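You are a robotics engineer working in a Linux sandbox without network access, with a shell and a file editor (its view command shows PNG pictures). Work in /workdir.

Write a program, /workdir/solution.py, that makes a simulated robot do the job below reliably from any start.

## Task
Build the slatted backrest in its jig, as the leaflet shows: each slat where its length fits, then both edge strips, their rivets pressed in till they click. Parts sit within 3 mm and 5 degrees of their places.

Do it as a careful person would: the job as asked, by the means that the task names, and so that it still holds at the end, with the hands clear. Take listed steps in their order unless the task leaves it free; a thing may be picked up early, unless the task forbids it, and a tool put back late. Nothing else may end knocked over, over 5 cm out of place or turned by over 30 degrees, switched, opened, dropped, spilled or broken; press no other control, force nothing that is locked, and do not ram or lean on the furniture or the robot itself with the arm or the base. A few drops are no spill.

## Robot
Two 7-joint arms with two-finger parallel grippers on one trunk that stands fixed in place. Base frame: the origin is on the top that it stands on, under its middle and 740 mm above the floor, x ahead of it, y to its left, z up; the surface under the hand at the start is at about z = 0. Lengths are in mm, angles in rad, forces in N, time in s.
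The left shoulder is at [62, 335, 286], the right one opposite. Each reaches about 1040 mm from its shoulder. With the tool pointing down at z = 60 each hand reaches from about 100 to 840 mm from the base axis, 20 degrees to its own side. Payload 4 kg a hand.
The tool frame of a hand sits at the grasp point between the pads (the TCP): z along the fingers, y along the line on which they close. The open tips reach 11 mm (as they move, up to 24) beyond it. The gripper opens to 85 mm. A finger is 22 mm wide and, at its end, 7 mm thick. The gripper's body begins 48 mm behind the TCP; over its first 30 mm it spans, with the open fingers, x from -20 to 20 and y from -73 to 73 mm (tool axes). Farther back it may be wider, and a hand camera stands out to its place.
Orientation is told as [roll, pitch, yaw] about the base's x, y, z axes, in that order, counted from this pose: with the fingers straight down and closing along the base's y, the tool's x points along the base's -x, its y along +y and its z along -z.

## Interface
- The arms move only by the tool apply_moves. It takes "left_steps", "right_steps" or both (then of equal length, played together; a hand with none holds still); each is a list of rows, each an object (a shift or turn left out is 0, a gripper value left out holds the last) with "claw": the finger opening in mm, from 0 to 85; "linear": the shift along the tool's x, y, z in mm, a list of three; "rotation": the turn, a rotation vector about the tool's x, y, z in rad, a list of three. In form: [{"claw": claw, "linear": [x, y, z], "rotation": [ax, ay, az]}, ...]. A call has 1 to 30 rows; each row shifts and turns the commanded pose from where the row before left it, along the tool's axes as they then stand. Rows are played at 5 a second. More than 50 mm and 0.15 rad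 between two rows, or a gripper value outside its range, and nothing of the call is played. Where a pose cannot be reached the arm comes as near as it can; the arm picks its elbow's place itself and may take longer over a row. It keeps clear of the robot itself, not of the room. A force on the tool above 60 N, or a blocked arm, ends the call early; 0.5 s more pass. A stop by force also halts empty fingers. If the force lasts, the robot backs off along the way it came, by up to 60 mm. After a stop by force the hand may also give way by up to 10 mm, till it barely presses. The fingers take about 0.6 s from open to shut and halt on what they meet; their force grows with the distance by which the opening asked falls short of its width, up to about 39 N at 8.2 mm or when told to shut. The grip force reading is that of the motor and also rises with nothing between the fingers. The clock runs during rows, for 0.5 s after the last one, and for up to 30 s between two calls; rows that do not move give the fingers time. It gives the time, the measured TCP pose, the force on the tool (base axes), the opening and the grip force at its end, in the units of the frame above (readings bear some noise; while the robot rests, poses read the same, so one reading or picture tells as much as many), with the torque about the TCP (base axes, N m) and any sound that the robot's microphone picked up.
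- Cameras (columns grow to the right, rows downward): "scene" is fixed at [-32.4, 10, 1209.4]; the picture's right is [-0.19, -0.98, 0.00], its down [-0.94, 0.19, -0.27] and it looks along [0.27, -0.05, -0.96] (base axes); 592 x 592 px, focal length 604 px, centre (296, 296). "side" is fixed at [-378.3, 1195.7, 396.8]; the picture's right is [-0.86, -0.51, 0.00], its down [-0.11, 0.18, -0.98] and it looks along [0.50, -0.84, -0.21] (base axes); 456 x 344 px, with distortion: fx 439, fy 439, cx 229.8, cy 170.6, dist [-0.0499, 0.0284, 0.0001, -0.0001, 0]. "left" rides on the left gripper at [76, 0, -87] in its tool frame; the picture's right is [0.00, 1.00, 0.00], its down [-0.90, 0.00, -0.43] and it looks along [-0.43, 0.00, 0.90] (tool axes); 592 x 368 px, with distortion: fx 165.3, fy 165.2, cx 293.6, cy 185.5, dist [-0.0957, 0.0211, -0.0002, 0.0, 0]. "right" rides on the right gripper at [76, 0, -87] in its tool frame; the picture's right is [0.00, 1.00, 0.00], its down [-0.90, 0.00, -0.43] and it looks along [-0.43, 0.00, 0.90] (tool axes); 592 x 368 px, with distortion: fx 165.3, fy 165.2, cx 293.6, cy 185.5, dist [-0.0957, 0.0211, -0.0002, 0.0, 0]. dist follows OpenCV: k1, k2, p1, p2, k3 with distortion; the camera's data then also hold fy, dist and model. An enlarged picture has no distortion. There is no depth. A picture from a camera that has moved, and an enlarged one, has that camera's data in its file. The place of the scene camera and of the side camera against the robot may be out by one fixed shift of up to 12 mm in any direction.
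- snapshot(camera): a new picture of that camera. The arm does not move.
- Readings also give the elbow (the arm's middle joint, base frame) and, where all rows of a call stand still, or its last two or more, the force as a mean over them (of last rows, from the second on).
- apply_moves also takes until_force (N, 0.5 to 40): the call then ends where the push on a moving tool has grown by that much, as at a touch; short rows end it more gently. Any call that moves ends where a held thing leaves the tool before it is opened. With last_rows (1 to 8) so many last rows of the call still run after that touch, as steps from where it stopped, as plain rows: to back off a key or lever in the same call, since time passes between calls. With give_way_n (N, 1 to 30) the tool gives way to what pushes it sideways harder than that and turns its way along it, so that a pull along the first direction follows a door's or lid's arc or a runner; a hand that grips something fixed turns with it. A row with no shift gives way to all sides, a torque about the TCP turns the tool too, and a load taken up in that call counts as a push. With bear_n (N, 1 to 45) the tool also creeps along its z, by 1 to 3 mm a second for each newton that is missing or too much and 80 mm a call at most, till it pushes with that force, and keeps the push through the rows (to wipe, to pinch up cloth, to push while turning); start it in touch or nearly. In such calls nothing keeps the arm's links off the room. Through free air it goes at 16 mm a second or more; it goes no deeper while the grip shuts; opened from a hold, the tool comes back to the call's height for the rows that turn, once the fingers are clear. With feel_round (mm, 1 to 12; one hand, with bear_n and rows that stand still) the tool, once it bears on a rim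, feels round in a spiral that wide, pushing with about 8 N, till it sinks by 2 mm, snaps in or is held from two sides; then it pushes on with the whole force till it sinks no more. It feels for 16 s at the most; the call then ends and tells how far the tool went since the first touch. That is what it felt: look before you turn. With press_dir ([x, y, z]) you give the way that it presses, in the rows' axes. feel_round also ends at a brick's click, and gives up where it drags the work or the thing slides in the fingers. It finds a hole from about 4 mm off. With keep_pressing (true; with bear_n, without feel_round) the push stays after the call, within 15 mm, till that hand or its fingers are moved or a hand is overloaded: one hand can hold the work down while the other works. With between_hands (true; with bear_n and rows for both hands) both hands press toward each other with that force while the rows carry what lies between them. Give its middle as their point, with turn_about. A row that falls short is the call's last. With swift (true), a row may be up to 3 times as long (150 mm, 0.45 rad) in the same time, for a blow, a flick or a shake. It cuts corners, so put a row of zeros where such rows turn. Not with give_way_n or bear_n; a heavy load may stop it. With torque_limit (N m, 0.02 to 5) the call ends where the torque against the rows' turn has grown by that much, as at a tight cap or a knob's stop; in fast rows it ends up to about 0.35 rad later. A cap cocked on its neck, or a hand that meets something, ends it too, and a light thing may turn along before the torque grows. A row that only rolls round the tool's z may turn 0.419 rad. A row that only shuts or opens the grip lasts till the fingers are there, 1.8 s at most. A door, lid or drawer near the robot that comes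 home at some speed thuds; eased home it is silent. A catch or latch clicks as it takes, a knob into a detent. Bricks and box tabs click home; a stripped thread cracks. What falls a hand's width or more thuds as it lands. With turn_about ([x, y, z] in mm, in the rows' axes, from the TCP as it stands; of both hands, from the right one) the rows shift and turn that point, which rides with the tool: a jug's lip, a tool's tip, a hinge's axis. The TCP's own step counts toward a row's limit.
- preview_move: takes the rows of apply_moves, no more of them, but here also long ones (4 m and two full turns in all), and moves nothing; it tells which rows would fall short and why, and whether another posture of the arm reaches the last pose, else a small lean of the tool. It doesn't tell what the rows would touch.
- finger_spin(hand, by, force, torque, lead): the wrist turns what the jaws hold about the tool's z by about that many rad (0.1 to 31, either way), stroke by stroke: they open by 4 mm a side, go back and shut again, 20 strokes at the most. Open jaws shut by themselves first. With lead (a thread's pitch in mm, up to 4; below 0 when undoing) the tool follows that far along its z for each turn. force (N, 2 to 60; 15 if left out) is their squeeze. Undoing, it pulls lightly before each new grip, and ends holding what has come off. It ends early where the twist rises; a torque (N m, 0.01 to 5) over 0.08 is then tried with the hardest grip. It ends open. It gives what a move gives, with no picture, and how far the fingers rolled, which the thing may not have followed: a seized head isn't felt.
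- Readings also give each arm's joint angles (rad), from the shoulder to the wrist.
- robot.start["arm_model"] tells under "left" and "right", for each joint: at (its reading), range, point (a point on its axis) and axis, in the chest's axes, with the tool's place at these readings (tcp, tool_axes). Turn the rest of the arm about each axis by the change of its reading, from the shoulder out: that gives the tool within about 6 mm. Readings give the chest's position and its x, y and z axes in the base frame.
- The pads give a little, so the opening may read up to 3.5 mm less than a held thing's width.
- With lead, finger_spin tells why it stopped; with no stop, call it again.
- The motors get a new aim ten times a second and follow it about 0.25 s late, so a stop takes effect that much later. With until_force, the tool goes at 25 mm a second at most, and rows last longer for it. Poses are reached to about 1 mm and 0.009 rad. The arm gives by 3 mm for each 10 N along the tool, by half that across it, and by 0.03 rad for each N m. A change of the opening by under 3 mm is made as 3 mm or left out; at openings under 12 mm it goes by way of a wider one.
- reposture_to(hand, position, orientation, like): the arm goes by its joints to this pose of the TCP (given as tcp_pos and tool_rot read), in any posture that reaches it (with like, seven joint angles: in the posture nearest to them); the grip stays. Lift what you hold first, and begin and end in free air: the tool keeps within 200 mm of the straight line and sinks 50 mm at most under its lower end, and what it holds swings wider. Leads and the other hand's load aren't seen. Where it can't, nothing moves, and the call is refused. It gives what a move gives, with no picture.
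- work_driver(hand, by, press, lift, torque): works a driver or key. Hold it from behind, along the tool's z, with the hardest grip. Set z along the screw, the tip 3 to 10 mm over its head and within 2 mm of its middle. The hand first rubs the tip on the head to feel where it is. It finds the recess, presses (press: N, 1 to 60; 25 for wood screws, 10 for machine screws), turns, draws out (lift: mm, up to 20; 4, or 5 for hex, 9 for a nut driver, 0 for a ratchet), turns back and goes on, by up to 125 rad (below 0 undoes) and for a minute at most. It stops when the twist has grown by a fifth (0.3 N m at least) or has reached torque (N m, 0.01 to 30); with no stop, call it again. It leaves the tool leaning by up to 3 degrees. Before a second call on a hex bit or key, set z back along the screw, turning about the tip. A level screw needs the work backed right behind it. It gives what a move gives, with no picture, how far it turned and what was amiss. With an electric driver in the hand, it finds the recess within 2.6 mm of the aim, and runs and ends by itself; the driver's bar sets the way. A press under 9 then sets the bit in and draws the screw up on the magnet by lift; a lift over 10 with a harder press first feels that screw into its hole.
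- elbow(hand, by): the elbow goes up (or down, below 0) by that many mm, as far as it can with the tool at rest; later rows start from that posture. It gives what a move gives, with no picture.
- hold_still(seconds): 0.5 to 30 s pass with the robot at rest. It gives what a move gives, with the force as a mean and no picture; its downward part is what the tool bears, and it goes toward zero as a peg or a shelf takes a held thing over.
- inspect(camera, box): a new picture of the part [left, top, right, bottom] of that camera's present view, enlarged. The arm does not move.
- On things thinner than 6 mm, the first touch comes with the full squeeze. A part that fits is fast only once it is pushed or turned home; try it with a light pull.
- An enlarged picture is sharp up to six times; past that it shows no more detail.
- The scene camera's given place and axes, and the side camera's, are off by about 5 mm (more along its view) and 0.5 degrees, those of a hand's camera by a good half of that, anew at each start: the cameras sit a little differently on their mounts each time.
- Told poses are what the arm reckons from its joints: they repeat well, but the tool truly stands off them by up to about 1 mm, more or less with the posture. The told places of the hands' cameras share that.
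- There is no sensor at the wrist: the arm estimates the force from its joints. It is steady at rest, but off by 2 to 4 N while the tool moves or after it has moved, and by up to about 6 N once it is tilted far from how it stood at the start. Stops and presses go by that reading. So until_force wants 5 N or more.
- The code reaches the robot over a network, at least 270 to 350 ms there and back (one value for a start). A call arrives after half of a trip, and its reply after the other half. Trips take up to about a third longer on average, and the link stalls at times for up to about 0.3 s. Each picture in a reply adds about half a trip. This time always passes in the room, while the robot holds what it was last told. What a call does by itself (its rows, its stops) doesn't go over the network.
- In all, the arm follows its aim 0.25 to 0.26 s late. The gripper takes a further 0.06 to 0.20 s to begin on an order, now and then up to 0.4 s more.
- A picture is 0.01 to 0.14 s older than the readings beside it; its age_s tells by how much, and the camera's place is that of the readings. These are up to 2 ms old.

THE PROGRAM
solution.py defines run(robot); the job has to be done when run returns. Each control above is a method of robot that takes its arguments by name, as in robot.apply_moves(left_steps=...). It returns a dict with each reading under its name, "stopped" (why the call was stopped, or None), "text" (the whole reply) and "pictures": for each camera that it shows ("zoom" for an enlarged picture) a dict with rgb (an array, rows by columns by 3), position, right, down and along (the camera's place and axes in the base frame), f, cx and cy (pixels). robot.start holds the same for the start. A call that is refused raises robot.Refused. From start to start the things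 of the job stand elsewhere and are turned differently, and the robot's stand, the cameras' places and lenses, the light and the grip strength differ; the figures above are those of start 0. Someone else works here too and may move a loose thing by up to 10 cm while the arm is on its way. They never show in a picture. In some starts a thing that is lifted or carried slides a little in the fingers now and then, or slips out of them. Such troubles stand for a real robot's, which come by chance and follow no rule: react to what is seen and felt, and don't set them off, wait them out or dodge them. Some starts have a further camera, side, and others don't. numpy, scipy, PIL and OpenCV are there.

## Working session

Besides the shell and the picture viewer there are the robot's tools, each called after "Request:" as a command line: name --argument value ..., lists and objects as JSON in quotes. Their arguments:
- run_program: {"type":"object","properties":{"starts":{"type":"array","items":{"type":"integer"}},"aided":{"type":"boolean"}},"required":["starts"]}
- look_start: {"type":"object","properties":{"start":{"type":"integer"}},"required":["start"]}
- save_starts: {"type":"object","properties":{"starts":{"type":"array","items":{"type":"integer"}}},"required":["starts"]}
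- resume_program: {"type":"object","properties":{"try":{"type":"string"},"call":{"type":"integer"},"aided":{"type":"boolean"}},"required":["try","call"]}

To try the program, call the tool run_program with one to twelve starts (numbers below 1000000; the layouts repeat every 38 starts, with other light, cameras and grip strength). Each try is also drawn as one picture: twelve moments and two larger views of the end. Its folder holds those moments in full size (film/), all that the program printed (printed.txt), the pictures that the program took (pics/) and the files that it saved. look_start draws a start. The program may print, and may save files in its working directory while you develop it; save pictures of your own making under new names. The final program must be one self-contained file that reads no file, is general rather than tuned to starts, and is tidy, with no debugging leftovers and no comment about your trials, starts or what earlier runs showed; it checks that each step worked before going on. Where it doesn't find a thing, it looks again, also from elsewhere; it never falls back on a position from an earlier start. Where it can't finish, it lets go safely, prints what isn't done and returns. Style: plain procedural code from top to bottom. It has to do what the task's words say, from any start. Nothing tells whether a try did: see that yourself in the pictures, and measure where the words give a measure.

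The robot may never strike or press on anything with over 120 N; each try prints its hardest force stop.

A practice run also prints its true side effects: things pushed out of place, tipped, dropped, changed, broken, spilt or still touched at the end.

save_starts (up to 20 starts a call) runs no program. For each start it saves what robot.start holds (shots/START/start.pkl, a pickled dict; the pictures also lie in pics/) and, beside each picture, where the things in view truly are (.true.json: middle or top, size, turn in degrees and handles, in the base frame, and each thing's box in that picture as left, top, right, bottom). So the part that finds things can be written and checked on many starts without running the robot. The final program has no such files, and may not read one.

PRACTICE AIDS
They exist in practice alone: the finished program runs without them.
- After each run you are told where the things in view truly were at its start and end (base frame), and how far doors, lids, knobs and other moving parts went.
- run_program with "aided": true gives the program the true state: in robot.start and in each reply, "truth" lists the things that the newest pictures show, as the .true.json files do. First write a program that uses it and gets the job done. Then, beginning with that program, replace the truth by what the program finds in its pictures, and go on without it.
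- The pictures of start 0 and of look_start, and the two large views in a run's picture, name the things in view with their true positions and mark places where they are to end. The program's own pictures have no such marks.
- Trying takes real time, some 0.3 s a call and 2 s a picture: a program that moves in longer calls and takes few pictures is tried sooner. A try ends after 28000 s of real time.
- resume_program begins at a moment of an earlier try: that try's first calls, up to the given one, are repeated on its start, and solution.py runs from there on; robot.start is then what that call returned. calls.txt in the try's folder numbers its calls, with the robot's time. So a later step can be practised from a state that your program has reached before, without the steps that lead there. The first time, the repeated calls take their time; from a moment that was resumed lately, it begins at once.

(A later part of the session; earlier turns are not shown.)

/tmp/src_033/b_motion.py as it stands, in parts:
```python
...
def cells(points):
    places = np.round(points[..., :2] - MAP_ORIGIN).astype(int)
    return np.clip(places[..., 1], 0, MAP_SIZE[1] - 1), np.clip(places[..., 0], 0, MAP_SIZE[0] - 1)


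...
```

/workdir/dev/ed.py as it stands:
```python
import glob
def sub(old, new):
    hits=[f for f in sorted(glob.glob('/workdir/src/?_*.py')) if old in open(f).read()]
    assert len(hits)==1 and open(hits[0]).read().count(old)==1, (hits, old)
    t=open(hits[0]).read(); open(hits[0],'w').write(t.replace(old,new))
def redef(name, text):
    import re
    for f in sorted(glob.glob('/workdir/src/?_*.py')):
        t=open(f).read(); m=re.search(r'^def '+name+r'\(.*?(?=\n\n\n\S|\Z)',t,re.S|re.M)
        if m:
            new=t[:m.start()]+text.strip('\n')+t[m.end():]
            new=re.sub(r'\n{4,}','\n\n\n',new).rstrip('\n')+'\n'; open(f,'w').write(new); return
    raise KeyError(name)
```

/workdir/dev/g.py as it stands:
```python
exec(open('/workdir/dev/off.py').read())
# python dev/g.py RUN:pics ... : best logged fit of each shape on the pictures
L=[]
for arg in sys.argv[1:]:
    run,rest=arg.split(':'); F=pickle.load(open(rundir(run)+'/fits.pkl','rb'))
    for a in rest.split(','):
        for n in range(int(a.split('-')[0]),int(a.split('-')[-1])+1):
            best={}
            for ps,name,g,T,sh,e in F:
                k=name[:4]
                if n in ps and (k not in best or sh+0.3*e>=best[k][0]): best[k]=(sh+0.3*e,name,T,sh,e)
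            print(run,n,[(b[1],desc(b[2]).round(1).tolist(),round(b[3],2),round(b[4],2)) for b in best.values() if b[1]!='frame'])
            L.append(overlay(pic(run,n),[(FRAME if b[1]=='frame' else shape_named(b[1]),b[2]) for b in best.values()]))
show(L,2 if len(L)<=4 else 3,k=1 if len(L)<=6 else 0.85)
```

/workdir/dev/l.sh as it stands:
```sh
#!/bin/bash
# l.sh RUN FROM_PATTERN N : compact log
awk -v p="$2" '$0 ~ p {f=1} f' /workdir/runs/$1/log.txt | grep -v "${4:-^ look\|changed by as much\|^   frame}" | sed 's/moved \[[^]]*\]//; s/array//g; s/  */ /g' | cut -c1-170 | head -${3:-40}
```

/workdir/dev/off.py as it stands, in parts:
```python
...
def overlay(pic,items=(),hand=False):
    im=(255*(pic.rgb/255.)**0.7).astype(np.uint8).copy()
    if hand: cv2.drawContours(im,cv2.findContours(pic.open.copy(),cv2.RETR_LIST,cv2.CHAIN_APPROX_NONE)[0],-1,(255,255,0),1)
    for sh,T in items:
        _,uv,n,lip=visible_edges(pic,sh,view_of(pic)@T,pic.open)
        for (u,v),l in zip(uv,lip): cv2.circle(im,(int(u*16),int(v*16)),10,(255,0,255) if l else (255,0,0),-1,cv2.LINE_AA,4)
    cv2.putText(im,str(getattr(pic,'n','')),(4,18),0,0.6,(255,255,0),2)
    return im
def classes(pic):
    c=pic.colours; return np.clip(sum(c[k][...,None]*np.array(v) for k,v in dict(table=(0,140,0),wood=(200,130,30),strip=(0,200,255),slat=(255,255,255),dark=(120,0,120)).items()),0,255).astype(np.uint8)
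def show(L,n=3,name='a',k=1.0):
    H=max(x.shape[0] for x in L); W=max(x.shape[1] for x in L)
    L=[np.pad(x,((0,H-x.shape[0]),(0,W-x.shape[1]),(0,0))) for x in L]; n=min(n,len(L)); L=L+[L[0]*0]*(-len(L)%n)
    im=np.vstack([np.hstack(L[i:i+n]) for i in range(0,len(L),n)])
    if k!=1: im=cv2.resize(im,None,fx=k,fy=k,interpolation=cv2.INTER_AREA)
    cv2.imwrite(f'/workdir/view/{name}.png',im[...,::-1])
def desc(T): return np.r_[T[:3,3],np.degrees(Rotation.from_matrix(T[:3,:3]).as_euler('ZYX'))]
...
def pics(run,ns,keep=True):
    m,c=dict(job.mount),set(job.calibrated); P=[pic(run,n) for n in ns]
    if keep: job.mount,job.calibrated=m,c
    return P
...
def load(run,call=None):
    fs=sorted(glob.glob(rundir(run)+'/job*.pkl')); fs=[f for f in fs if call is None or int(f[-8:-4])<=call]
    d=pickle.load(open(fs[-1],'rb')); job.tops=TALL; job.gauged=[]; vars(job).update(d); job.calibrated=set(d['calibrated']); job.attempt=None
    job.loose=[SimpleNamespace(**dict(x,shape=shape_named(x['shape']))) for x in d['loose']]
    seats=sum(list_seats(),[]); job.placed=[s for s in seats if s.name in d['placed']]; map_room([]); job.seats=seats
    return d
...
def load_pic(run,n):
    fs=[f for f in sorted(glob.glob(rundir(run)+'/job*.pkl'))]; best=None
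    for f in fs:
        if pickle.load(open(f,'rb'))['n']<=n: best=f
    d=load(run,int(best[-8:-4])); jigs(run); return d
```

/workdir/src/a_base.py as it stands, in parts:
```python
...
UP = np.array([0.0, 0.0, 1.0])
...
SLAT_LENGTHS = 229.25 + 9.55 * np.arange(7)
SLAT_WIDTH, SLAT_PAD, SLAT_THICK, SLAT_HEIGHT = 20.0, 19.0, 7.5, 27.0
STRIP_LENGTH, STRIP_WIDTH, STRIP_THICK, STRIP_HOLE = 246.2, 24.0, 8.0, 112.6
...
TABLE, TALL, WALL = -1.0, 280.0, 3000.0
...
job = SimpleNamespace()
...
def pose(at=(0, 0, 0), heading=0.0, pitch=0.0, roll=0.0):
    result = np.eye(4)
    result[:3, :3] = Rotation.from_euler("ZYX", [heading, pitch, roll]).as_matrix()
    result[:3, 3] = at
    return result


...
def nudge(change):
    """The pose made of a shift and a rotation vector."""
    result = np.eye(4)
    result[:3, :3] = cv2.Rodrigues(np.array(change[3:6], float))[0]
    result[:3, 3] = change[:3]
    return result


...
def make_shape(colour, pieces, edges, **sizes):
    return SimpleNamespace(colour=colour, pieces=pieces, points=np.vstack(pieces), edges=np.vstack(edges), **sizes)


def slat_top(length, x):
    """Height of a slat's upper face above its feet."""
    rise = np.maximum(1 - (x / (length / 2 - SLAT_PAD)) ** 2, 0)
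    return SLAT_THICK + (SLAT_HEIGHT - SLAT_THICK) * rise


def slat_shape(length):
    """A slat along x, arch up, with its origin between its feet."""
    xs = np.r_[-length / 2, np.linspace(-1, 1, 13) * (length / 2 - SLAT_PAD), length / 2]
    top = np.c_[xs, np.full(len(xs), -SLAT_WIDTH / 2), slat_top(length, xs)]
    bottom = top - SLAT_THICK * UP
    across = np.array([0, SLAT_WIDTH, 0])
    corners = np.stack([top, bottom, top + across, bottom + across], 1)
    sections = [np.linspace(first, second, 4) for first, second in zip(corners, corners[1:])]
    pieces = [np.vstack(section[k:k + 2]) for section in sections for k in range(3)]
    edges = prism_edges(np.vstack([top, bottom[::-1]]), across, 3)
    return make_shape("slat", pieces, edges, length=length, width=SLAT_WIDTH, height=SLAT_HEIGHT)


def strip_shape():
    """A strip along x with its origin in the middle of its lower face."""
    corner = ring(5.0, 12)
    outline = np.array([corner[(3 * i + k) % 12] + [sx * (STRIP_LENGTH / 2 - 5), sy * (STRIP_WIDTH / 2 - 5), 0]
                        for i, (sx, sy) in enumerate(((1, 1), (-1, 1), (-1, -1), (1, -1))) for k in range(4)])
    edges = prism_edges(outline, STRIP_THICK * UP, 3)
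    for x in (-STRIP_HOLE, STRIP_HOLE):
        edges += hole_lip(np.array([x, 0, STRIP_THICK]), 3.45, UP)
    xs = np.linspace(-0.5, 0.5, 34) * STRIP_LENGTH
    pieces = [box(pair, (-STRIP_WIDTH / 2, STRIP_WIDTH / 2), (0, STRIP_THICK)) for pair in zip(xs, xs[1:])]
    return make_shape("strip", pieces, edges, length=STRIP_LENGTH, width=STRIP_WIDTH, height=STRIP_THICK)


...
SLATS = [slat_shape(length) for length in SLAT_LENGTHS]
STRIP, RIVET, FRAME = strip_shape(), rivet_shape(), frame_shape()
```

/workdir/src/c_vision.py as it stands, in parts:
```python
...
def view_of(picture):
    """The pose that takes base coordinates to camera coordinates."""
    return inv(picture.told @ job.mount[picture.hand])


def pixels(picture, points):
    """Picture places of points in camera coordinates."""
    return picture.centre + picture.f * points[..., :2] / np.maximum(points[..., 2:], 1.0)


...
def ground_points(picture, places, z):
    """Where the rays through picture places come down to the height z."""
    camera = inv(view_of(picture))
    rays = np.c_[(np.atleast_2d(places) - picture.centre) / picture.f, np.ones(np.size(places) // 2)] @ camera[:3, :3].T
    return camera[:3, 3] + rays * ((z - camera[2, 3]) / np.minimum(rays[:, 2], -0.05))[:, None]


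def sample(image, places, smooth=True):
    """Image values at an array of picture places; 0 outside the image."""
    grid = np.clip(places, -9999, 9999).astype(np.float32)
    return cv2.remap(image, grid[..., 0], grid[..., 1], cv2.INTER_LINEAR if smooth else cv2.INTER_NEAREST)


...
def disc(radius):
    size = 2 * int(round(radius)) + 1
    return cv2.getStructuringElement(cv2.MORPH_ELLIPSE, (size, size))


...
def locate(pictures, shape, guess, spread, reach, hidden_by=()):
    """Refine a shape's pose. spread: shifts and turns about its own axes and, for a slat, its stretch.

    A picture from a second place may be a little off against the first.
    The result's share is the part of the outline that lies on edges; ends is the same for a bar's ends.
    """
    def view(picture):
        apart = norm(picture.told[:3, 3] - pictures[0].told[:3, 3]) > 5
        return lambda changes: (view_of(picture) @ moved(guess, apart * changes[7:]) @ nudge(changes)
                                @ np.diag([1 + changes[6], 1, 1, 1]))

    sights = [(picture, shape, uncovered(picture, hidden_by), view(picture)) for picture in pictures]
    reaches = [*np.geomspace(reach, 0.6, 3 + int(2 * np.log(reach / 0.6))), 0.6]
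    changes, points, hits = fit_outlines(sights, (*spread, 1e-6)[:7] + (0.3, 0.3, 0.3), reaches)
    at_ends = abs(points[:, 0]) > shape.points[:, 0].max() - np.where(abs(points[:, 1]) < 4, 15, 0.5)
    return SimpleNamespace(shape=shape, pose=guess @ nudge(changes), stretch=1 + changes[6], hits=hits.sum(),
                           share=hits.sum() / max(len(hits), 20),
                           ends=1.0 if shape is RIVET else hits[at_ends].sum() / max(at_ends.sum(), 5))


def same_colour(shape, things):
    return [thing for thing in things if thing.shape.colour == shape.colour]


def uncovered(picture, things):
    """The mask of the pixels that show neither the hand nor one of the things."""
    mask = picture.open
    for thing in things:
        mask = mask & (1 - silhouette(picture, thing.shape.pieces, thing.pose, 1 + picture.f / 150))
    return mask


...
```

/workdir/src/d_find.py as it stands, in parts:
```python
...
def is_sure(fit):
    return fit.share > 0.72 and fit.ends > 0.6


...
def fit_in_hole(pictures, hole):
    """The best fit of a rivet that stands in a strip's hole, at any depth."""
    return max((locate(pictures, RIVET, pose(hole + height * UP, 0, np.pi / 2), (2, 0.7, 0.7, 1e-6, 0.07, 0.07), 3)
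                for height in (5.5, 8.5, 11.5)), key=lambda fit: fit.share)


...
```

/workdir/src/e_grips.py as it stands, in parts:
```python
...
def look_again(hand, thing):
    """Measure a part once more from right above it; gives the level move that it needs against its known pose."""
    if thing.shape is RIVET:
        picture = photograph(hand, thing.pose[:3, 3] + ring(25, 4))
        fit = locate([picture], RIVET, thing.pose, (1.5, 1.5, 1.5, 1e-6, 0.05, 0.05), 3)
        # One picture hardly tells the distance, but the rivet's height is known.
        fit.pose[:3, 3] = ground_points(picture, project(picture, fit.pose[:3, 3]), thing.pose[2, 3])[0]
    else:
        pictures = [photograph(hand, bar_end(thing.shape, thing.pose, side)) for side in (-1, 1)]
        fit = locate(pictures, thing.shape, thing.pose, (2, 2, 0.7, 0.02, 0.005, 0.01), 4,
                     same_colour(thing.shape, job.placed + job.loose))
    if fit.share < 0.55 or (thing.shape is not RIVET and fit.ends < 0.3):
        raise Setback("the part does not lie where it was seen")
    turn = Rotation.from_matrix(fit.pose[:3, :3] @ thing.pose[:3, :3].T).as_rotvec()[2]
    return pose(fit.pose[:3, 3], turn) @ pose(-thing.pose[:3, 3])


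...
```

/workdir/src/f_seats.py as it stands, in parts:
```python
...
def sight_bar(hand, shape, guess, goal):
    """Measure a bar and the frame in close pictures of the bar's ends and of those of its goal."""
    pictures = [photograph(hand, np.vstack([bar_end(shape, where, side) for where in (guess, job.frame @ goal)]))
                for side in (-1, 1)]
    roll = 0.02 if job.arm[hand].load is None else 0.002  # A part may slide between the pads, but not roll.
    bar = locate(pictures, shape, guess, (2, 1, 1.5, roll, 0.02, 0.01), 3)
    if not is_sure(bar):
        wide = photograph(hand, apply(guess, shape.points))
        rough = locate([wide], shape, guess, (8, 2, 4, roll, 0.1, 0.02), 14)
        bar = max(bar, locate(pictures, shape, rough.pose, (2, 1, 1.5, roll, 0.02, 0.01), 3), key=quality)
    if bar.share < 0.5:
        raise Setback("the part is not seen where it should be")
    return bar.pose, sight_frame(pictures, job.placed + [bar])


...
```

View /workdir/view/a.png

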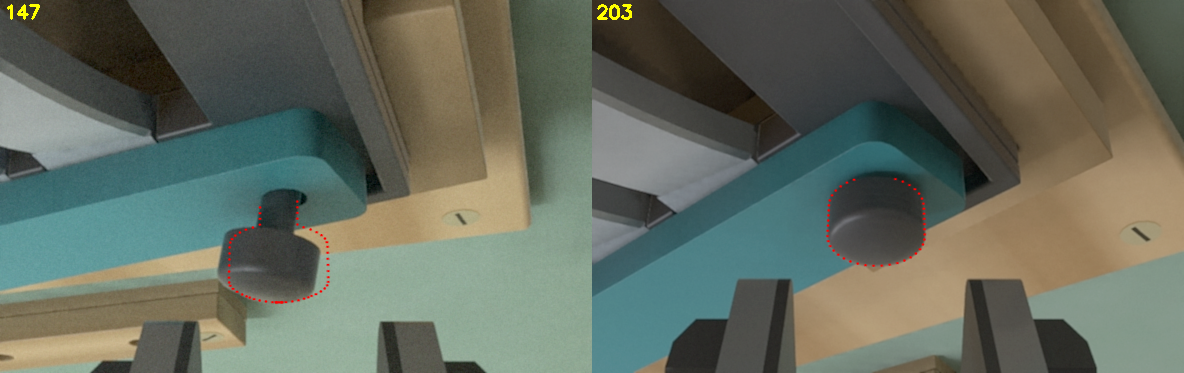

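```bash
cd /workdir; python - <<'E'
exec(open('/workdir/dev/ed.py').read())
sub("(2, 0.7, 0.7, 1e-6, 0.07, 0.07), 3)","(2, 1.2, 1.2, 1e-6, 0.12, 0.12), 4)")
E
cat > /tmp/v7.py <<'E'
exec(open('/workdir/dev/off.py').read())
L=[]
for run,ns in (('033_start48',(94,95)),('033_start54',(94,95)),('033_start40',(68,69))):
    load_pic(run,ns[0]); P=pics(run,ns)
    for p in P: L.append(overlay(p)); print(run,p.n,p.told[:3,3],round(p.f))
    p=P[0]; fresh=(p.colours['slat']>0.5)&uncovered(p,job.placed); im=classes(p)//2; im[fresh>0]=255; L.append(im)
show(L,3)
E
python /tmp/v7.py; for s in 40 48 54; do grep '!!!!' runs/033_start$s/log.txt | cut -c1-100; done
```

```text
033_start48 94 [325.  102.1 399.2] 184
033_start48 95 [453.  -25.  399.4] 151
033_start54 94 [355.4 -99.9 399. ] 187
033_start54 95 [355.4  80.6 399.8] 246
033_start40 68 [316.1   1.5 399.6] 190
033_start40 69 [316.2 181.1 400. ] 250
!!!! slat 3 the part slipped out of the fingers pic 38 t 205.4
!!!! slat 5 the part slipped out of the fingers pic 68 t 390.8
!!!! slat 5 the fingers found nothing pic 74 t 423.5
!!!! slat 5 the fingers found nothing pic 80 t 454.2
!!!! slat 5 it is another slat pic 92 t 552.8
!!!! slat 5 the part is nowhere to be seen pic 110 t 655.9
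!!!! slat 5 the part is nowhere to be seen pic 128 t 760.9
!!!! slat 5 the part is nowhere to be seen pic 146 t 865.9
!!!! slat 1 the part slipped out of the fingers pic 18 t 114.1
!!!! slat 7 the part slipped out of the fingers pic 94 t 518.2
!!!! slat 7 the part does not lie where it was seen pic 98 t 534.7
!!!! slat 7 the part does not lie where it was seen pic 102 t 547.2
!!!! slat 7 the part does not lie where it was seen pic 106 t 560.6
!!!! slat 7 the part is nowhere to be seen pic 126 t 670.7
!!!! slat 7 the part is nowhere to be seen pic 144 t 775.1
!!!! slat 7 the part is nowhere to be seen pic 162 t 878.3
!!!! slat 1 the part slipped out of the fingers pic 18 t 130.7
!!!! slat 1 the part does not lie where it was seen pic 34 t 257.9
!!!! slat 4 the part does not lie where it was seen pic 68 t 428.9
!!!! slat 4 the part does not lie in its seat pic 80 t 482.1
!!!! slat 6 the part slipped out of the fingers pic 94 t 552.8
!!!! slat 6 the part is nowhere to be seen pic 114 t 659.7
!!!! slat 6 the part is nowhere to be seen pic 132 t 759.2
!!!! slat 6 the part is nowhere to be seen pic 150 t 858.5
!!!! slat 6 the part is nowhere to be seen pic 168 t 958.3
!!!! slat 6 the part is nowhere to be seen pic 186 t 1058.5
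!!!! slat 6 the part is nowhere to be seen pic 204 t 1158.0
```

View /workdir/view/a.png

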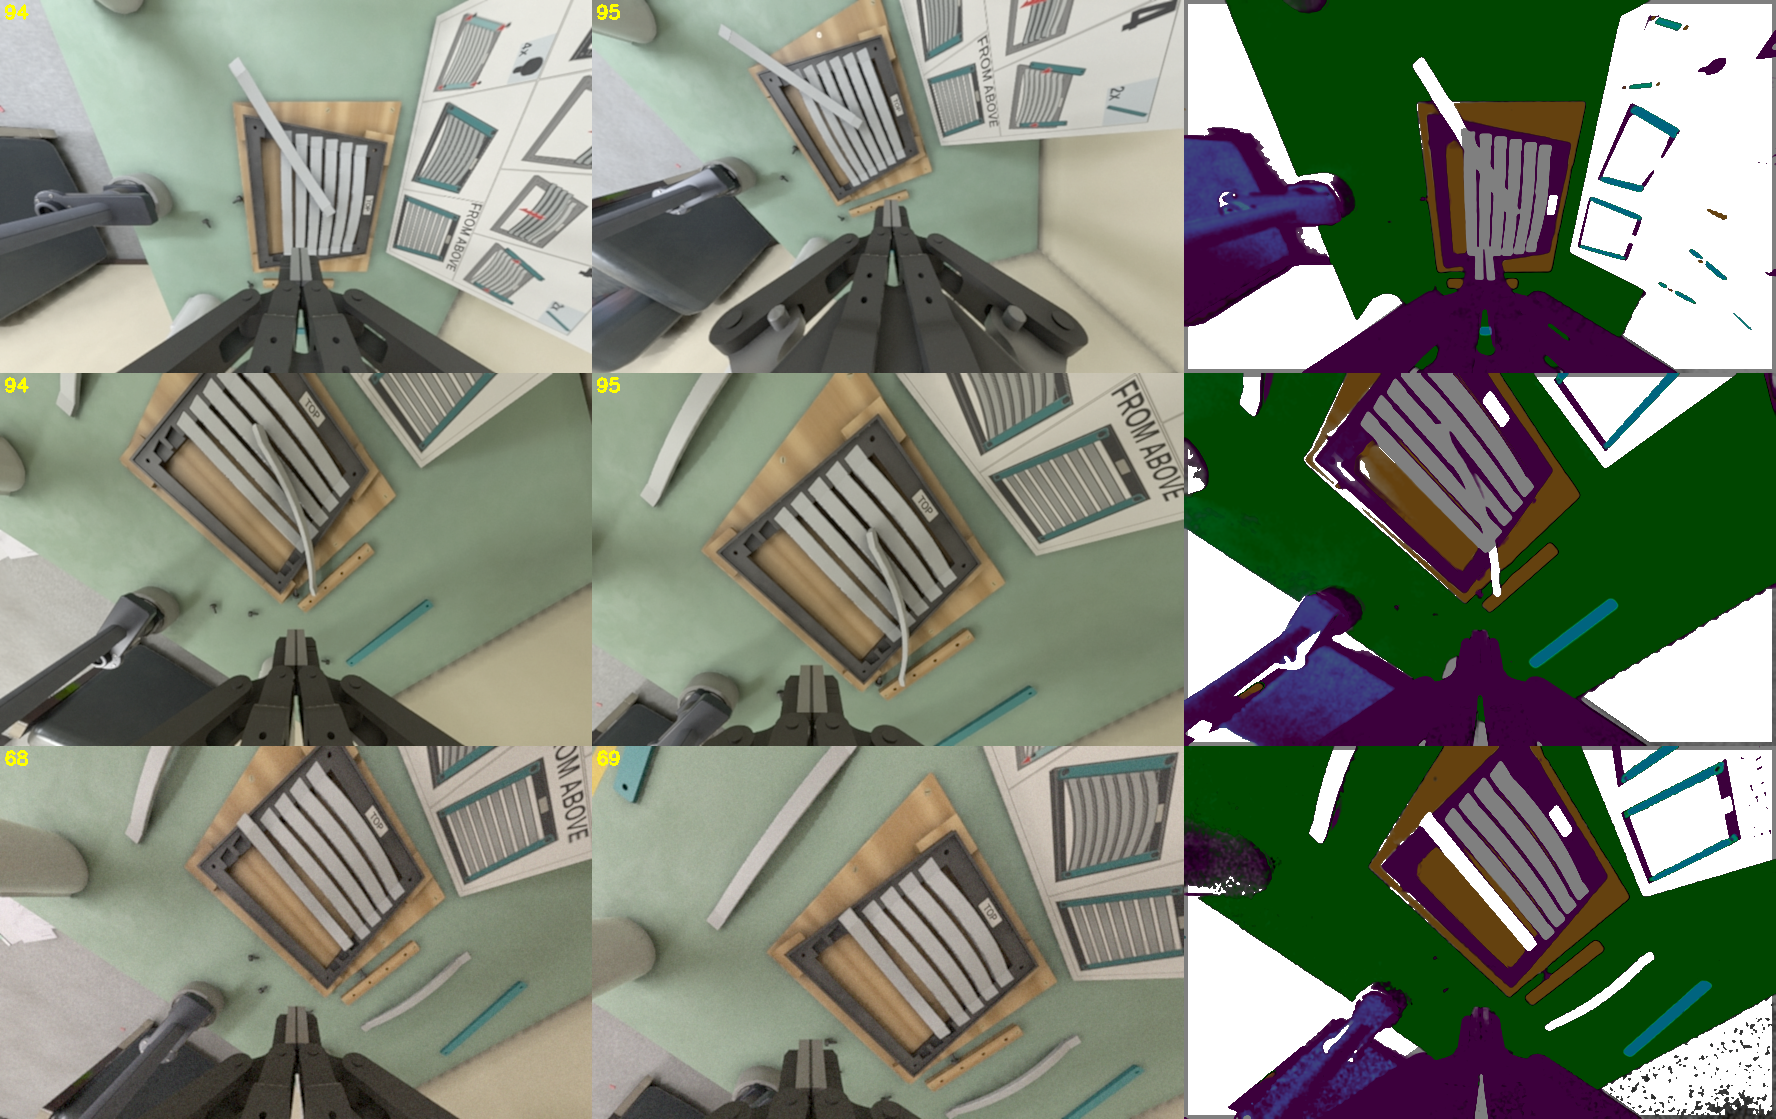

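```bash
cd /workdir; cat > /tmp/v8.py <<'E'
exec(open('/workdir/dev/off.py').read())
L=[]
for run,ns in (('033_start40',(86,87,88,89,90,91)),):
    load_pic(run,ns[0]); P=pics(run,ns)
    for p in P: L.append(overlay(p)); print(run,p.n,p.told[:3,3],round(p.f))
show(L,3)
E
python /tmp/v8.py; dev/l.sh 033_start40 'found nothing pic 80' 60 '^ look\|changed by as much\|^   frame\|part rivet\|plan'; grep -h 'examined slat' runs/03[12]*/log.txt
```

```text
033_start40 86 [376.9 330.7 273.4] 409
033_start40 87 [460.6 412.8 273.7] 459
033_start40 88 [537.1 328.8 149. ] 834
033_start40 89 [537.1 328.8 148.9] 715
033_start40 90 [593.9 369.4 274.9] 406
033_start40 91 [511.1 287.6 275.5] 420
!! take Setback: the fingers found nothing pic 80 t 454.2
!!!! slat 5 the fingers found nothing pic 80 t 454.2
== slat 5 pic 80 call 243 t 454.2
 part slat4 [327.75 -3.42 27.88 88.3 -1.89 0.03] 0.74 1.0
 part slat5 [ 355.3 -340.18 0.3 0.29 0. 0. ] 0.9 0.95
 part strip [ 437.5 -532.16 0.3 17.58 0. 0. ] 0.98 0.93
 part slat6 [327.17 256.22 0.3 1.42 0. 0. ] 0.84 0.92
 part strip [352.35 431.16 0.3 9.91 0. 0. ] 0.94 0.95
examined slat4 [ 328.2 -2.4 38.73 88.32 -1.77 -179.75] 0.75/0.62 cpu 1.5
 misfit [14.11 26.56] [ 13.99 5.31 22.43 -1.63 -1.77 -179.75]
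 fit slat4 pics [84, 85] [ 328.03 -3.04 37.92 88.37 -1.51 -179.8 ] 1.00/1.00
took slat4 left cost 1.8/1.8 [331.26 102.88 54.05 88.32 0. 180. ] open 31 width 19.9 47.4 t 488.1
set down left cost 23.3/23.3 [480. 330. 48.12 0. -2.86 180. ] open 0 [ 376.15 330.2 28.96 0.03 -4.29 -179.86] cpu 1.8 t 504.9
== slat 5 pic 86 call 268 t 504.9
examined slat4 [375.15 329.27 27.3 0.06 0. 180. ] 0.76/0.52 cpu 1.6
 misfit [479.17 10.99] [345.69 -41.37 10.99 -89.9 0. 180. ]
 fit slat4 pics [88, 89] [374.66 329.34 27.46 0.05 0.04 179.93] 0.93/0.76
took slat4 left cost 1.1/1.1 [461.19 329.36 33.95 0.06 0. 180. ] open 31 width 19.9 47.5 t 529.3
set down left cost 23.0/23.0 [ 550. 295. 26.16 -120. 5.73 180. ] open 0 [ 593.46 369.87 30.3 -119.78 6.02 -179.89] cpu 1.8 t 546.3
== slat 5 pic 90 call 286 t 546.3
examined slat6 [ 588.04 358.72 27.3 -120.18 0. 180. ] 0.92/0.93 cpu 1.5
!!!! slat 5 it is another slat pic 92 t 552.8
== slat 5 pic 92 call 290 t 552.8
 part slat5 [ 355.62 -339.62 0.3 0.05 0. 0. ] 0.78 0.96
 part slat6 [327.47 256.12 0.3 1.42 0. 0. ] 0.95 1.0
 part strip [352.59 434.84 0.3 8.54 0. 0. ] 0.93 1.0
 part strip [ 438.45 -533.26 0.3 17.24 0. 0. ] 1.0 1.0
 part slat6 [327.45 255.84 0.3 1.39 0. 0. ] 0.8 0.98
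 part slat5 [ 355.73 -340.18 0.3 0.04 0. 0. ] 0.81 0.93
 part strip [352.74 434.34 0.3 8.51 0. 0. ] 0.94 1.0
 part strip [ 439.8 -533.82 0.3 17.41 0. 0. ] 1.0 1.0
 part slat5 [ 355.77 -339.75 0.3 0.06 0. 0. ] 0.78 0.96
 part slat6 [327.39 256.21 0.3 1.45 0. 0. ] 0.78 0.97
 part strip [ 438.34 -533.59 0.3 17.2 0. 0. ] 1.0 1.0
 part strip [352.74 435. 0.3 8.57 0. 0. ] 0.93 0.96
!!!! slat 5 the part is nowhere to be seen pic 110 t 655.9
== slat 5 pic 110 call 330 t 655.9
 part slat5 [ 355.57 -339.7 0.3 0.07 0. 0. ] 0.78 0.97
 part slat6 [327.48 256.32 0.3 1.4 0. 0. ] 0.78 0.97
 part strip [352.71 434.7 0.3 8.52 0. 0. ] 0.95 1.0
 part strip [ 438.53 -533.69 0.3 17.25 0. 0. ] 1.0 1.0
 part slat6 [327.4 255.83 0.3 1.39 0. 0. ] 0.79 0.98
 part slat5 [ 355.67 -340.05 0.3 0.04 0. 0. ] 0.81 0.93
 part strip [352.68 434.61 0.3 8.51 0. 0. ] 0.94 1.0
 part strip [ 439.87 -533.92 0.3 17.38 0. 0. ] 1.0 1.0
 part slat5 [ 355.6 -339.73 0.3 0.06 0. 0. ] 0.78 0.95
 part slat6 [327.61 256.29 0.3 1.42 0. 0. ] 0.94 0.98
 part strip [ 438.12 -533.49 0.3 17.19 0. 0. ] 1.0 1.0
 part strip [352.72 434.92 0.3 8.59 0. 0. ] 0.94 0.97
!!!! slat 5 the part is nowhere to be seen pic 128 t 760.9
== slat 5 pic 128 call 370 t 760.9
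 part slat5 [ 355.47 -339.91 0.3 0.04 0. 0. ] 0.78 0.96
 part slat6 [327.58 256.22 0.3 1.41 0. 0. ] 0.78 0.97
 part strip [352.81 434.69 0.3 8.5 0. 0. ] 0.95 1.0
 part strip [ 438.4 -533.63 0.3 17.28 0. 0. ] 1.0 1.0
 part slat6 [327.36 255.79 0.3 1.39 0. 0. ] 0.78 0.97
 part slat5 [ 355.68 -339.94 0.3 -179.93 0. 0. ] 0.82 0.95
 part strip [352.77 434.35 0.3 8.53 0. 0. ] 0.95 1.0
 part strip [ 439.75 -533.82 0.3 17.43 0. 0. ] 1.0 1.0
 part slat5 [ 355.73 -340.04 0.3 0.04 0. 0. ] 0.78 0.95
examined slat2 [ 335.2  -422.53   10.3     7.04    0.    -90.  ] 0.84/0.65 cpu 0.6
examined slat4 [ 407.43  154.42   37.3     3.16   -1.51 -179.77] 0.90/0.52 cpu 1.0
examined slat4 [ 548.96 -509.83   10.3    24.13    0.     90.  ] 0.84/0.73 cpu 0.6
```

View /workdir/view/a.png

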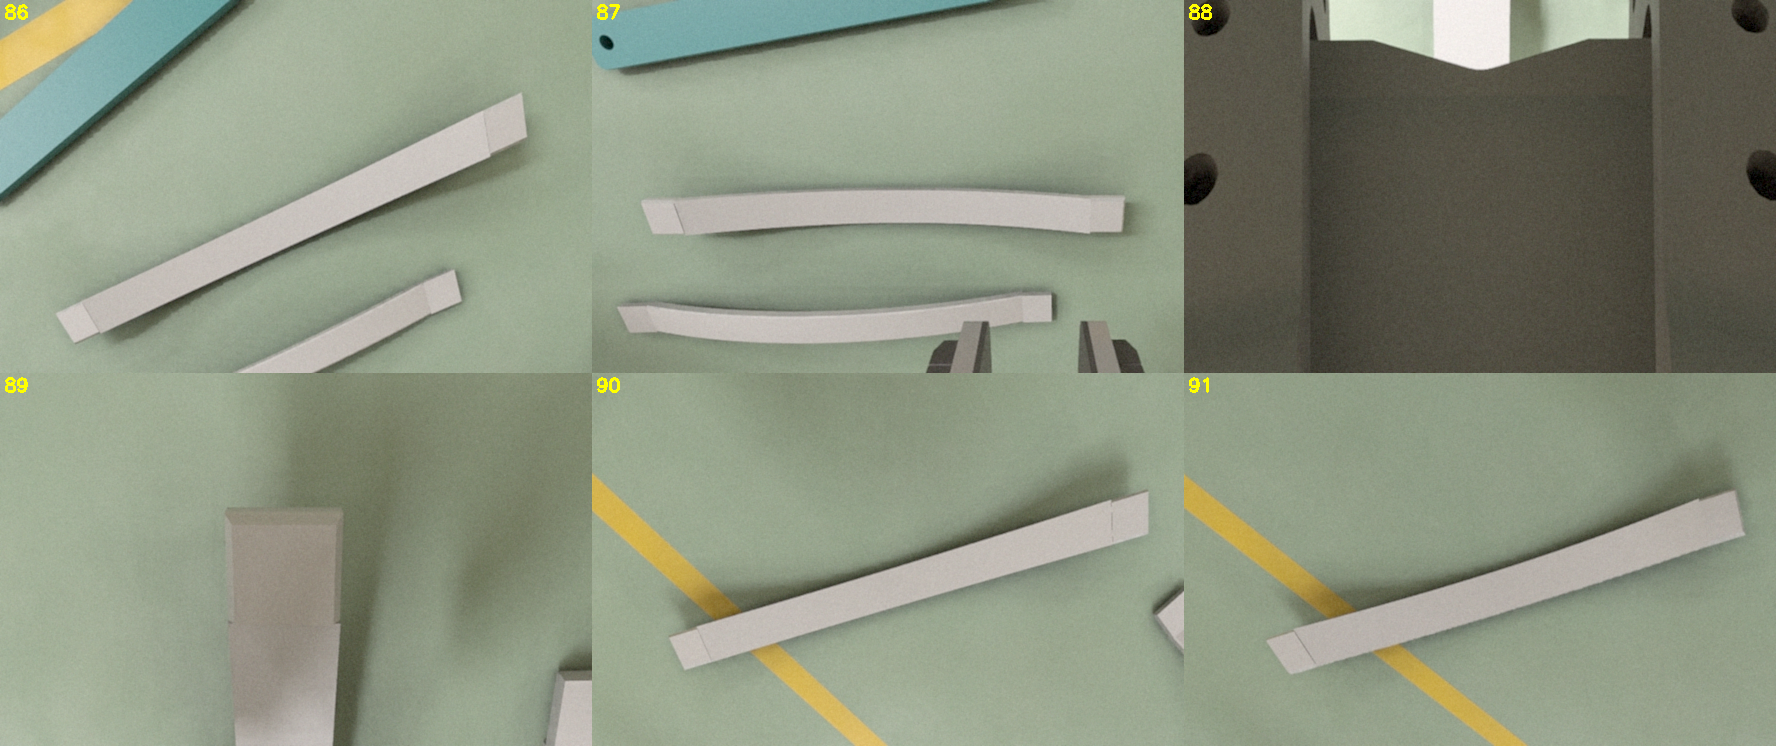

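```bash
cd /workdir; python dev/g.py 033_start40:90,91; python - <<'E'
exec(open('/workdir/dev/off.py').read())
F=pickle.load(open('/workdir/runs/033_start40/fits.pkl','rb'))
for ps,name,g,T,sh,e in F:
    if 90 in ps: print(name,desc(g),desc(T),round(sh,2),round(e,2))
E
```

```text
033_start40 90 [('slat4', [593.5, 368.3, 28.9, -120.2, 0.5, 179.9], np.float64(0.96), np.float64(0.95))]
033_start40 91 [('slat4', [593.5, 368.3, 28.9, -120.2, 0.5, 179.9], np.float64(0.96), np.float64(0.95))]
slat4 [ 593.46  369.87   30.3  -119.78    6.02 -179.89] [ 596.17  372.8    29.76 -120.25    0.94  179.8 ] 0.87 0.48
slat5 [ 596.17  372.8    29.76 -120.25    0.94  179.8 ] [ 596.5   373.32   29.13 -120.25    1.12  179.69] 0.85 0.29
slat4 [ 594.41  369.78   29.7  -120.25    0.94  179.8 ] [ 594.47  369.91   29.37 -120.24    0.68  179.85] 0.89 0.5
slat4 [ 597.93  375.82   29.81 -120.25    0.94  179.8 ] [ 597.74  375.51   29.26 -120.26    1.28  179.83] 0.81 0.04
slat5 [ 596.81  373.9    29.78 -120.25    0.94  179.8 ] [ 596.81  373.88   29.71 -120.26    0.92  179.76] 0.87 0.48
slat5 [ 595.53  371.69   29.74 -120.25    0.94  179.8 ] [ 595.58  371.76   29.42 -120.24    0.93  179.73] 0.81 0.0
slat6 [ 599.22  378.03   29.86 -120.25    0.94  179.8 ] [ 599.2   377.91   30.09 -120.28    1.11  179.64] 0.84 0.48
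slat6 [ 593.12  367.57   29.66 -120.25    0.94  179.8 ] [ 593.41  367.98   29.81 -120.23    0.52  179.61] 0.79 0.0
slat4 [ 594.19  371.08   -0.5  -119.78    0.      0.  ] [ 596.5   370.71   -4.59 -120.26   -0.27    4.73] 0.54 0.27
slat5 [ 596.5   370.71   -4.59 -120.26   -0.27    4.73] [ 596.76  371.07   -4.34 -120.26   -0.32    4.82] 0.52 0.11
slat4 [ 605.9   364.38    9.5  -119.78    0.     90.  ] [ 606.65  364.49    9.42 -119.98   -1.94   92.81] 0.11 0.17
slat4 [ 606.65  364.49    9.42 -119.98   -1.94   92.81] [ 606.7   364.64    9.38 -119.97   -2.02   93.28] 0.09 0.0
slat4 [ 582.47  377.79    9.5  -119.78    0.    -90.  ] [ 584.14  380.65    7.79 -118.59    1.8   -90.22] 0.08 0.02
slat4 [ 584.14  380.65    7.79 -118.59    1.8   -90.22] [ 584.25  380.98    7.84 -118.53    1.84  -90.47] 0.07 0.0
slat4 [ 594.05  370.85   26.49 -119.78    1.15 -180.  ] [ 593.48  368.25   28.89 -120.24    0.52  179.92] 0.96 0.95
slat4 [ 593.48  368.25   28.89 -120.24    0.52  179.92] [ 593.55  368.32   28.57 -120.24    0.33  179.82] 0.85 0.16
slat4 [ 594.43  369.87   28.91 -120.24    0.52  179.92] [ 594.47  369.92   28.88 -120.25    0.46  179.85] 0.89 0.5
slat4 [ 592.54  366.64   28.88 -120.24    0.52  179.92] [ 592.6   366.7    28.98 -120.23    0.42  179.87] 0.88 0.46
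slat5 [ 596.83  373.99   28.95 -120.24    0.52  179.92] [ 596.81  373.87   29.3  -120.27    0.77  179.75] 0.87 0.48
slat5 [ 590.14  362.51   28.83 -120.24    0.52  179.92] [ 590.35  362.76   29.39 -120.21    0.06  179.69] 0.86 0.46
slat6 [ 599.23  378.12   29.   -120.24    0.52  179.92] [ 599.22  377.94   29.59 -120.29    0.9   179.65] 0.84 0.48
slat6 [ 587.73  358.39   28.79 -120.24    0.52  179.92] [ 588.04  358.72   29.54 -120.18   -0.08  179.64] 0.92 0.93
```

View /workdir/view/a.png

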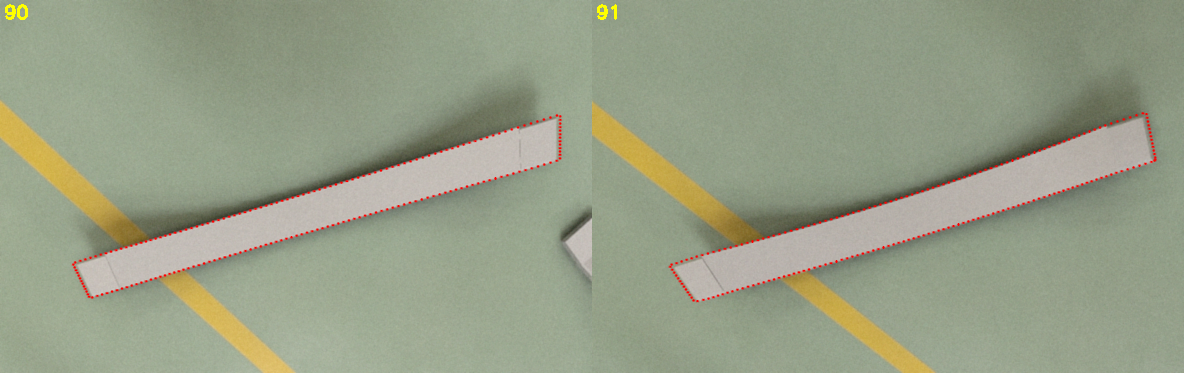

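```bash
cd /workdir; cp -r src /tmp/src_036; cat > /tmp/e5.py <<'E'
exec(open('/workdir/dev/ed.py').read())
sub('''    bottom = top - SLAT_THICK * UP
''','''    bottom = top - SLAT_THICK * UP
    bottom[[0, -1], 0] += SLAT_TAPER, -SLAT_TAPER
''')
sub('''SLAT_WIDTH, SLAT_PAD, SLAT_THICK, SLAT_HEIGHT = 20.0, 19.0, 7.5, 27.0''','''SLAT_WIDTH, SLAT_PAD, SLAT_THICK, SLAT_HEIGHT, SLAT_TAPER = 20.0, 19.0, 7.5, 27.0, 1.4''')
sub('''    return make_shape("slat", pieces, edges, length=length, width=SLAT_WIDTH, height=SLAT_HEIGHT)''',
'''    skin = bar_skin(length, SLAT_WIDTH, SLAT_THICK, functools.partial(slat_top, length))
    return make_shape("slat", pieces, edges, skin=skin, length=length, width=SLAT_WIDTH, height=SLAT_HEIGHT)''')
sub('''    return make_shape("strip", pieces, edges, length=STRIP_LENGTH, width=STRIP_WIDTH, height=STRIP_THICK)''',
'''    skin = bar_skin(STRIP_LENGTH, STRIP_WIDTH, STRIP_THICK, lambda x: STRIP_THICK)
    return make_shape("strip", pieces, edges, skin=skin, length=STRIP_LENGTH, width=STRIP_WIDTH, height=STRIP_THICK)''')
sub('''def slat_top(length, x):''','''def bar_skin(length, width, thick, top, count=233):
    """Points spread evenly over the four long faces of a bar, with their normals. top(x) is its upper face."""
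    x = ((np.arange(count) + 0.5) / count - 0.5) * length
    corners = np.cumsum([0, width, thick, width, thick])
    round_it = np.arange(count) * 0.618034 % 1 * corners[-1]
    y = np.interp(round_it, corners, np.array([-1, 1, 1, -1, -1]) * width / 2)
    z = np.interp(round_it, corners, [0, 0, -thick, -thick, 0]) + top(x)
    return np.c_[x, y, z, np.array([UP, [0, 1, 0], -UP, [0, -1, 0]])[np.digitize(round_it, corners) - 1]]


def slat_top(length, x):''')
sub('''    at_ends = abs(points[:, 0]) > shape.points[:, 0].max() - np.where(abs(points[:, 1]) < 4, 15, 0.5)
    return SimpleNamespace(shape=shape, pose=guess @ nudge(changes), stretch=1 + changes[6], hits=hits.sum(),
                           share=hits.sum() / max(len(hits), 20),
                           ends=1.0 if shape is RIVET else hits[at_ends].sum() / max(at_ends.sum(), 5))''',
'''    ends = [side * points[:, 0] > shape.points[:, 0].max() - np.where(abs(points[:, 1]) < 4, 15, 1.5) for side in (-1, 1)]
    ends = [1.0 if shape is RIVET else hits[end].sum() / max(end.sum(), 4) for end in ends]
    return SimpleNamespace(shape=shape, pose=guess @ nudge(changes), stretch=1 + changes[6], hits=hits.sum(),
                           share=hits.sum() / max(len(hits), 20), ends=min(ends), best_end=max(ends))''')
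sub('''ends is the same for a bar's ends.''','''ends is the same for a bar's poorer end.''')
sub('''(thing.shape is not RIVET and fit.ends < 0.3)''','''fit.best_end < 0.3''')
sub('''    if not is_sure(bar):
        wide''','''    if bar.share < 0.72 or bar.best_end < 0.7:
        wide''')
E
python /tmp/e5.py; cat > /tmp/hunt.py <<'E'
def evidence(picture, shape, known):
    """Per pixel: 1 for a bar's colour that no known part explains, -1 for other colours, 0 where nothing is told."""
    scale = picture.f / picture.told[2, 3]
    own = picture.colours["blue" if shape is STRIP else "slat"]
    fresh = ((own > 0.5) & uncovered(picture, same_colour(shape, known))).astype(np.uint8)
    fresh &= 1 - cv2.dilate(cv2.morphologyEx(fresh, cv2.MORPH_OPEN, disc(26 * scale)), disc(6 * scale))
    fresh[fresh > 0] = job.room[cells(ground_points(picture, np.argwhere(fresh)[:, ::-1], 20))] < TALL
    other = np.clip(1 - 2 * own, 0, 1) * (1 - 0.5 * picture.colours["dark"])
    return (fresh - other * picture.open).astype(np.float32)


def covered(pictures, images, shape, poses):
    """For each pose of a bar, the sum of the images over its silhouettes, in square millimetres a picture."""
    points, normals, total = shape.skin[:, :3], shape.skin[:, 3:], 0
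    for picture, image in zip(pictures, images):
        views = (view_of(picture) @ poses).astype(np.float32)
        seen = points.astype(np.float32) @ views[:, :3, :3].transpose(0, 2, 1) + views[:, None, :3, 3]
        facing = -(points * normals).sum(1) - np.einsum("ni,nij->nj", views[:, :3, 3], views[:, :3, :3]) @ normals.T
        areas = np.maximum(facing, 0) / np.maximum(seen[..., 2], 50) ** 3 * picture.told[2, 3] ** 2
        total += (sample(image, pixels(picture, seen)) * areas).sum(1)
    return total * 2 * shape.length * (shape.width + STRIP_THICK) / len(points) / len(pictures)


def hunt(pictures, images, shape):
    rng = np.random.default_rng(0)
    seeds = np.vstack([ground_points(p, np.argwhere(image > 0)[:, ::-1], rng.uniform(5, 70, (image > 0).sum())) for p, image in zip(pictures, images)])
    def poses(rows):
        result = np.tile(np.eye(4), (len(rows), 1, 1))
        result[:, :3, :3], result[:, :3, 3] = Rotation.from_euler("ZYX", rows[:, 3:]).as_matrix(), rows[:, :3]
        return result @ pose((0, 0, -0.6 * shape.height))
    found = []
    for roll in (0, np.pi / 2, np.pi, -np.pi / 2)[:2 if shape is STRIP else 4]:
        rows = np.c_[rng.choice(seeds, N0), rng.uniform(0, np.pi, N0), rng.normal([0, roll], [0.1, 0.1], (N0, 2))]
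        rows[:, :3] -= poses(rows)[:, :3, 0] * rng.uniform(-0.5, 0.5, (N0, 1)) * shape.length
        for size in np.geomspace(1, 0.03, NG):
            scores = covered(pictures, images, shape, poses(rows))
            best = rows[np.argsort(-scores)[:NE]]
            first, second, third = (rng.choice(best, NC) for _ in range(3))
            change = size * rng.normal(0, [6, 6, 6, 0.05, 0.05, 0.15], (NC, 6))
            near = norm((second - third)[:, :3], axis=1, keepdims=True) < 60
            rows = np.vstack([best, first + change + 0.6 * near * (second - third)])
        found.append((scores.max(), poses(best[:1])[0]))
    return sorted(found, key=lambda pair: -pair[0])
N0,NG,NE,NC=5000,35,25,200
E
cat > /tmp/v9.py <<'E'
exec(open('/workdir/dev/off.py').read()); exec(open('/tmp/hunt.py').read())
import time
L=[]
for run,ns,k in (('033_start48',(94,95),6),('033_start54',(94,95),5),('033_start40',(68,69),4)):
    load_pic(run,ns[0]); P=pics(run,ns); known=job.placed+[x for x in job.loose if is_sure(x) and x.shape is not SLATS[k]]
    I=[evidence(p,SLATS[k],known) for p in P]; t=time.time(); R=hunt(P,I,SLATS[k]); print(run,round(time.time()-t,1))
    for s,T in R: print('  ',round(s),desc(T))
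    L+=[overlay(p,[(SLATS[k],R[0][1])]) for p in P]+[np.dstack([(127+127*I[0]).astype(np.uint8)]*3)]
show(L,3)
E
python /tmp/v9.py
```

```text
033_start48 1.1
   7005 [311.86  98.46  57.38 125.59   7.89  -0.79]
   6996 [306.5   92.39  52.42 122.64   4.73  14.34]
   6628 [557.39  -4.79   4.96  92.06  -0.97 -21.25]
   6379 [549.01  -3.17  37.81  94.36  -8.73 172.62]
033_start54 1.0
   5911 [536.   -68.39  65.22 103.54 -18.47 161.42]
   5841 [575.09 -62.54  -9.43  90.56   6.25 -41.53]
   5840 [575.14 -62.95  -9.58  89.99   7.46 -41.63]
   5825 [ 666.53 -173.32  102.78    1.64  -33.35  130.24]
033_start40 1.0
   8512 [329.    -2.43  37.29  88.42   2.02  -8.25]
   8508 [329.07  -2.53  37.58  88.4    2.06  -8.34]
   8507 [328.84  -2.44  37.3   88.51   1.96  -7.96]
   7621 [ 328.76   -8.41   43.96   88.73   -5.52 -173.61]
```

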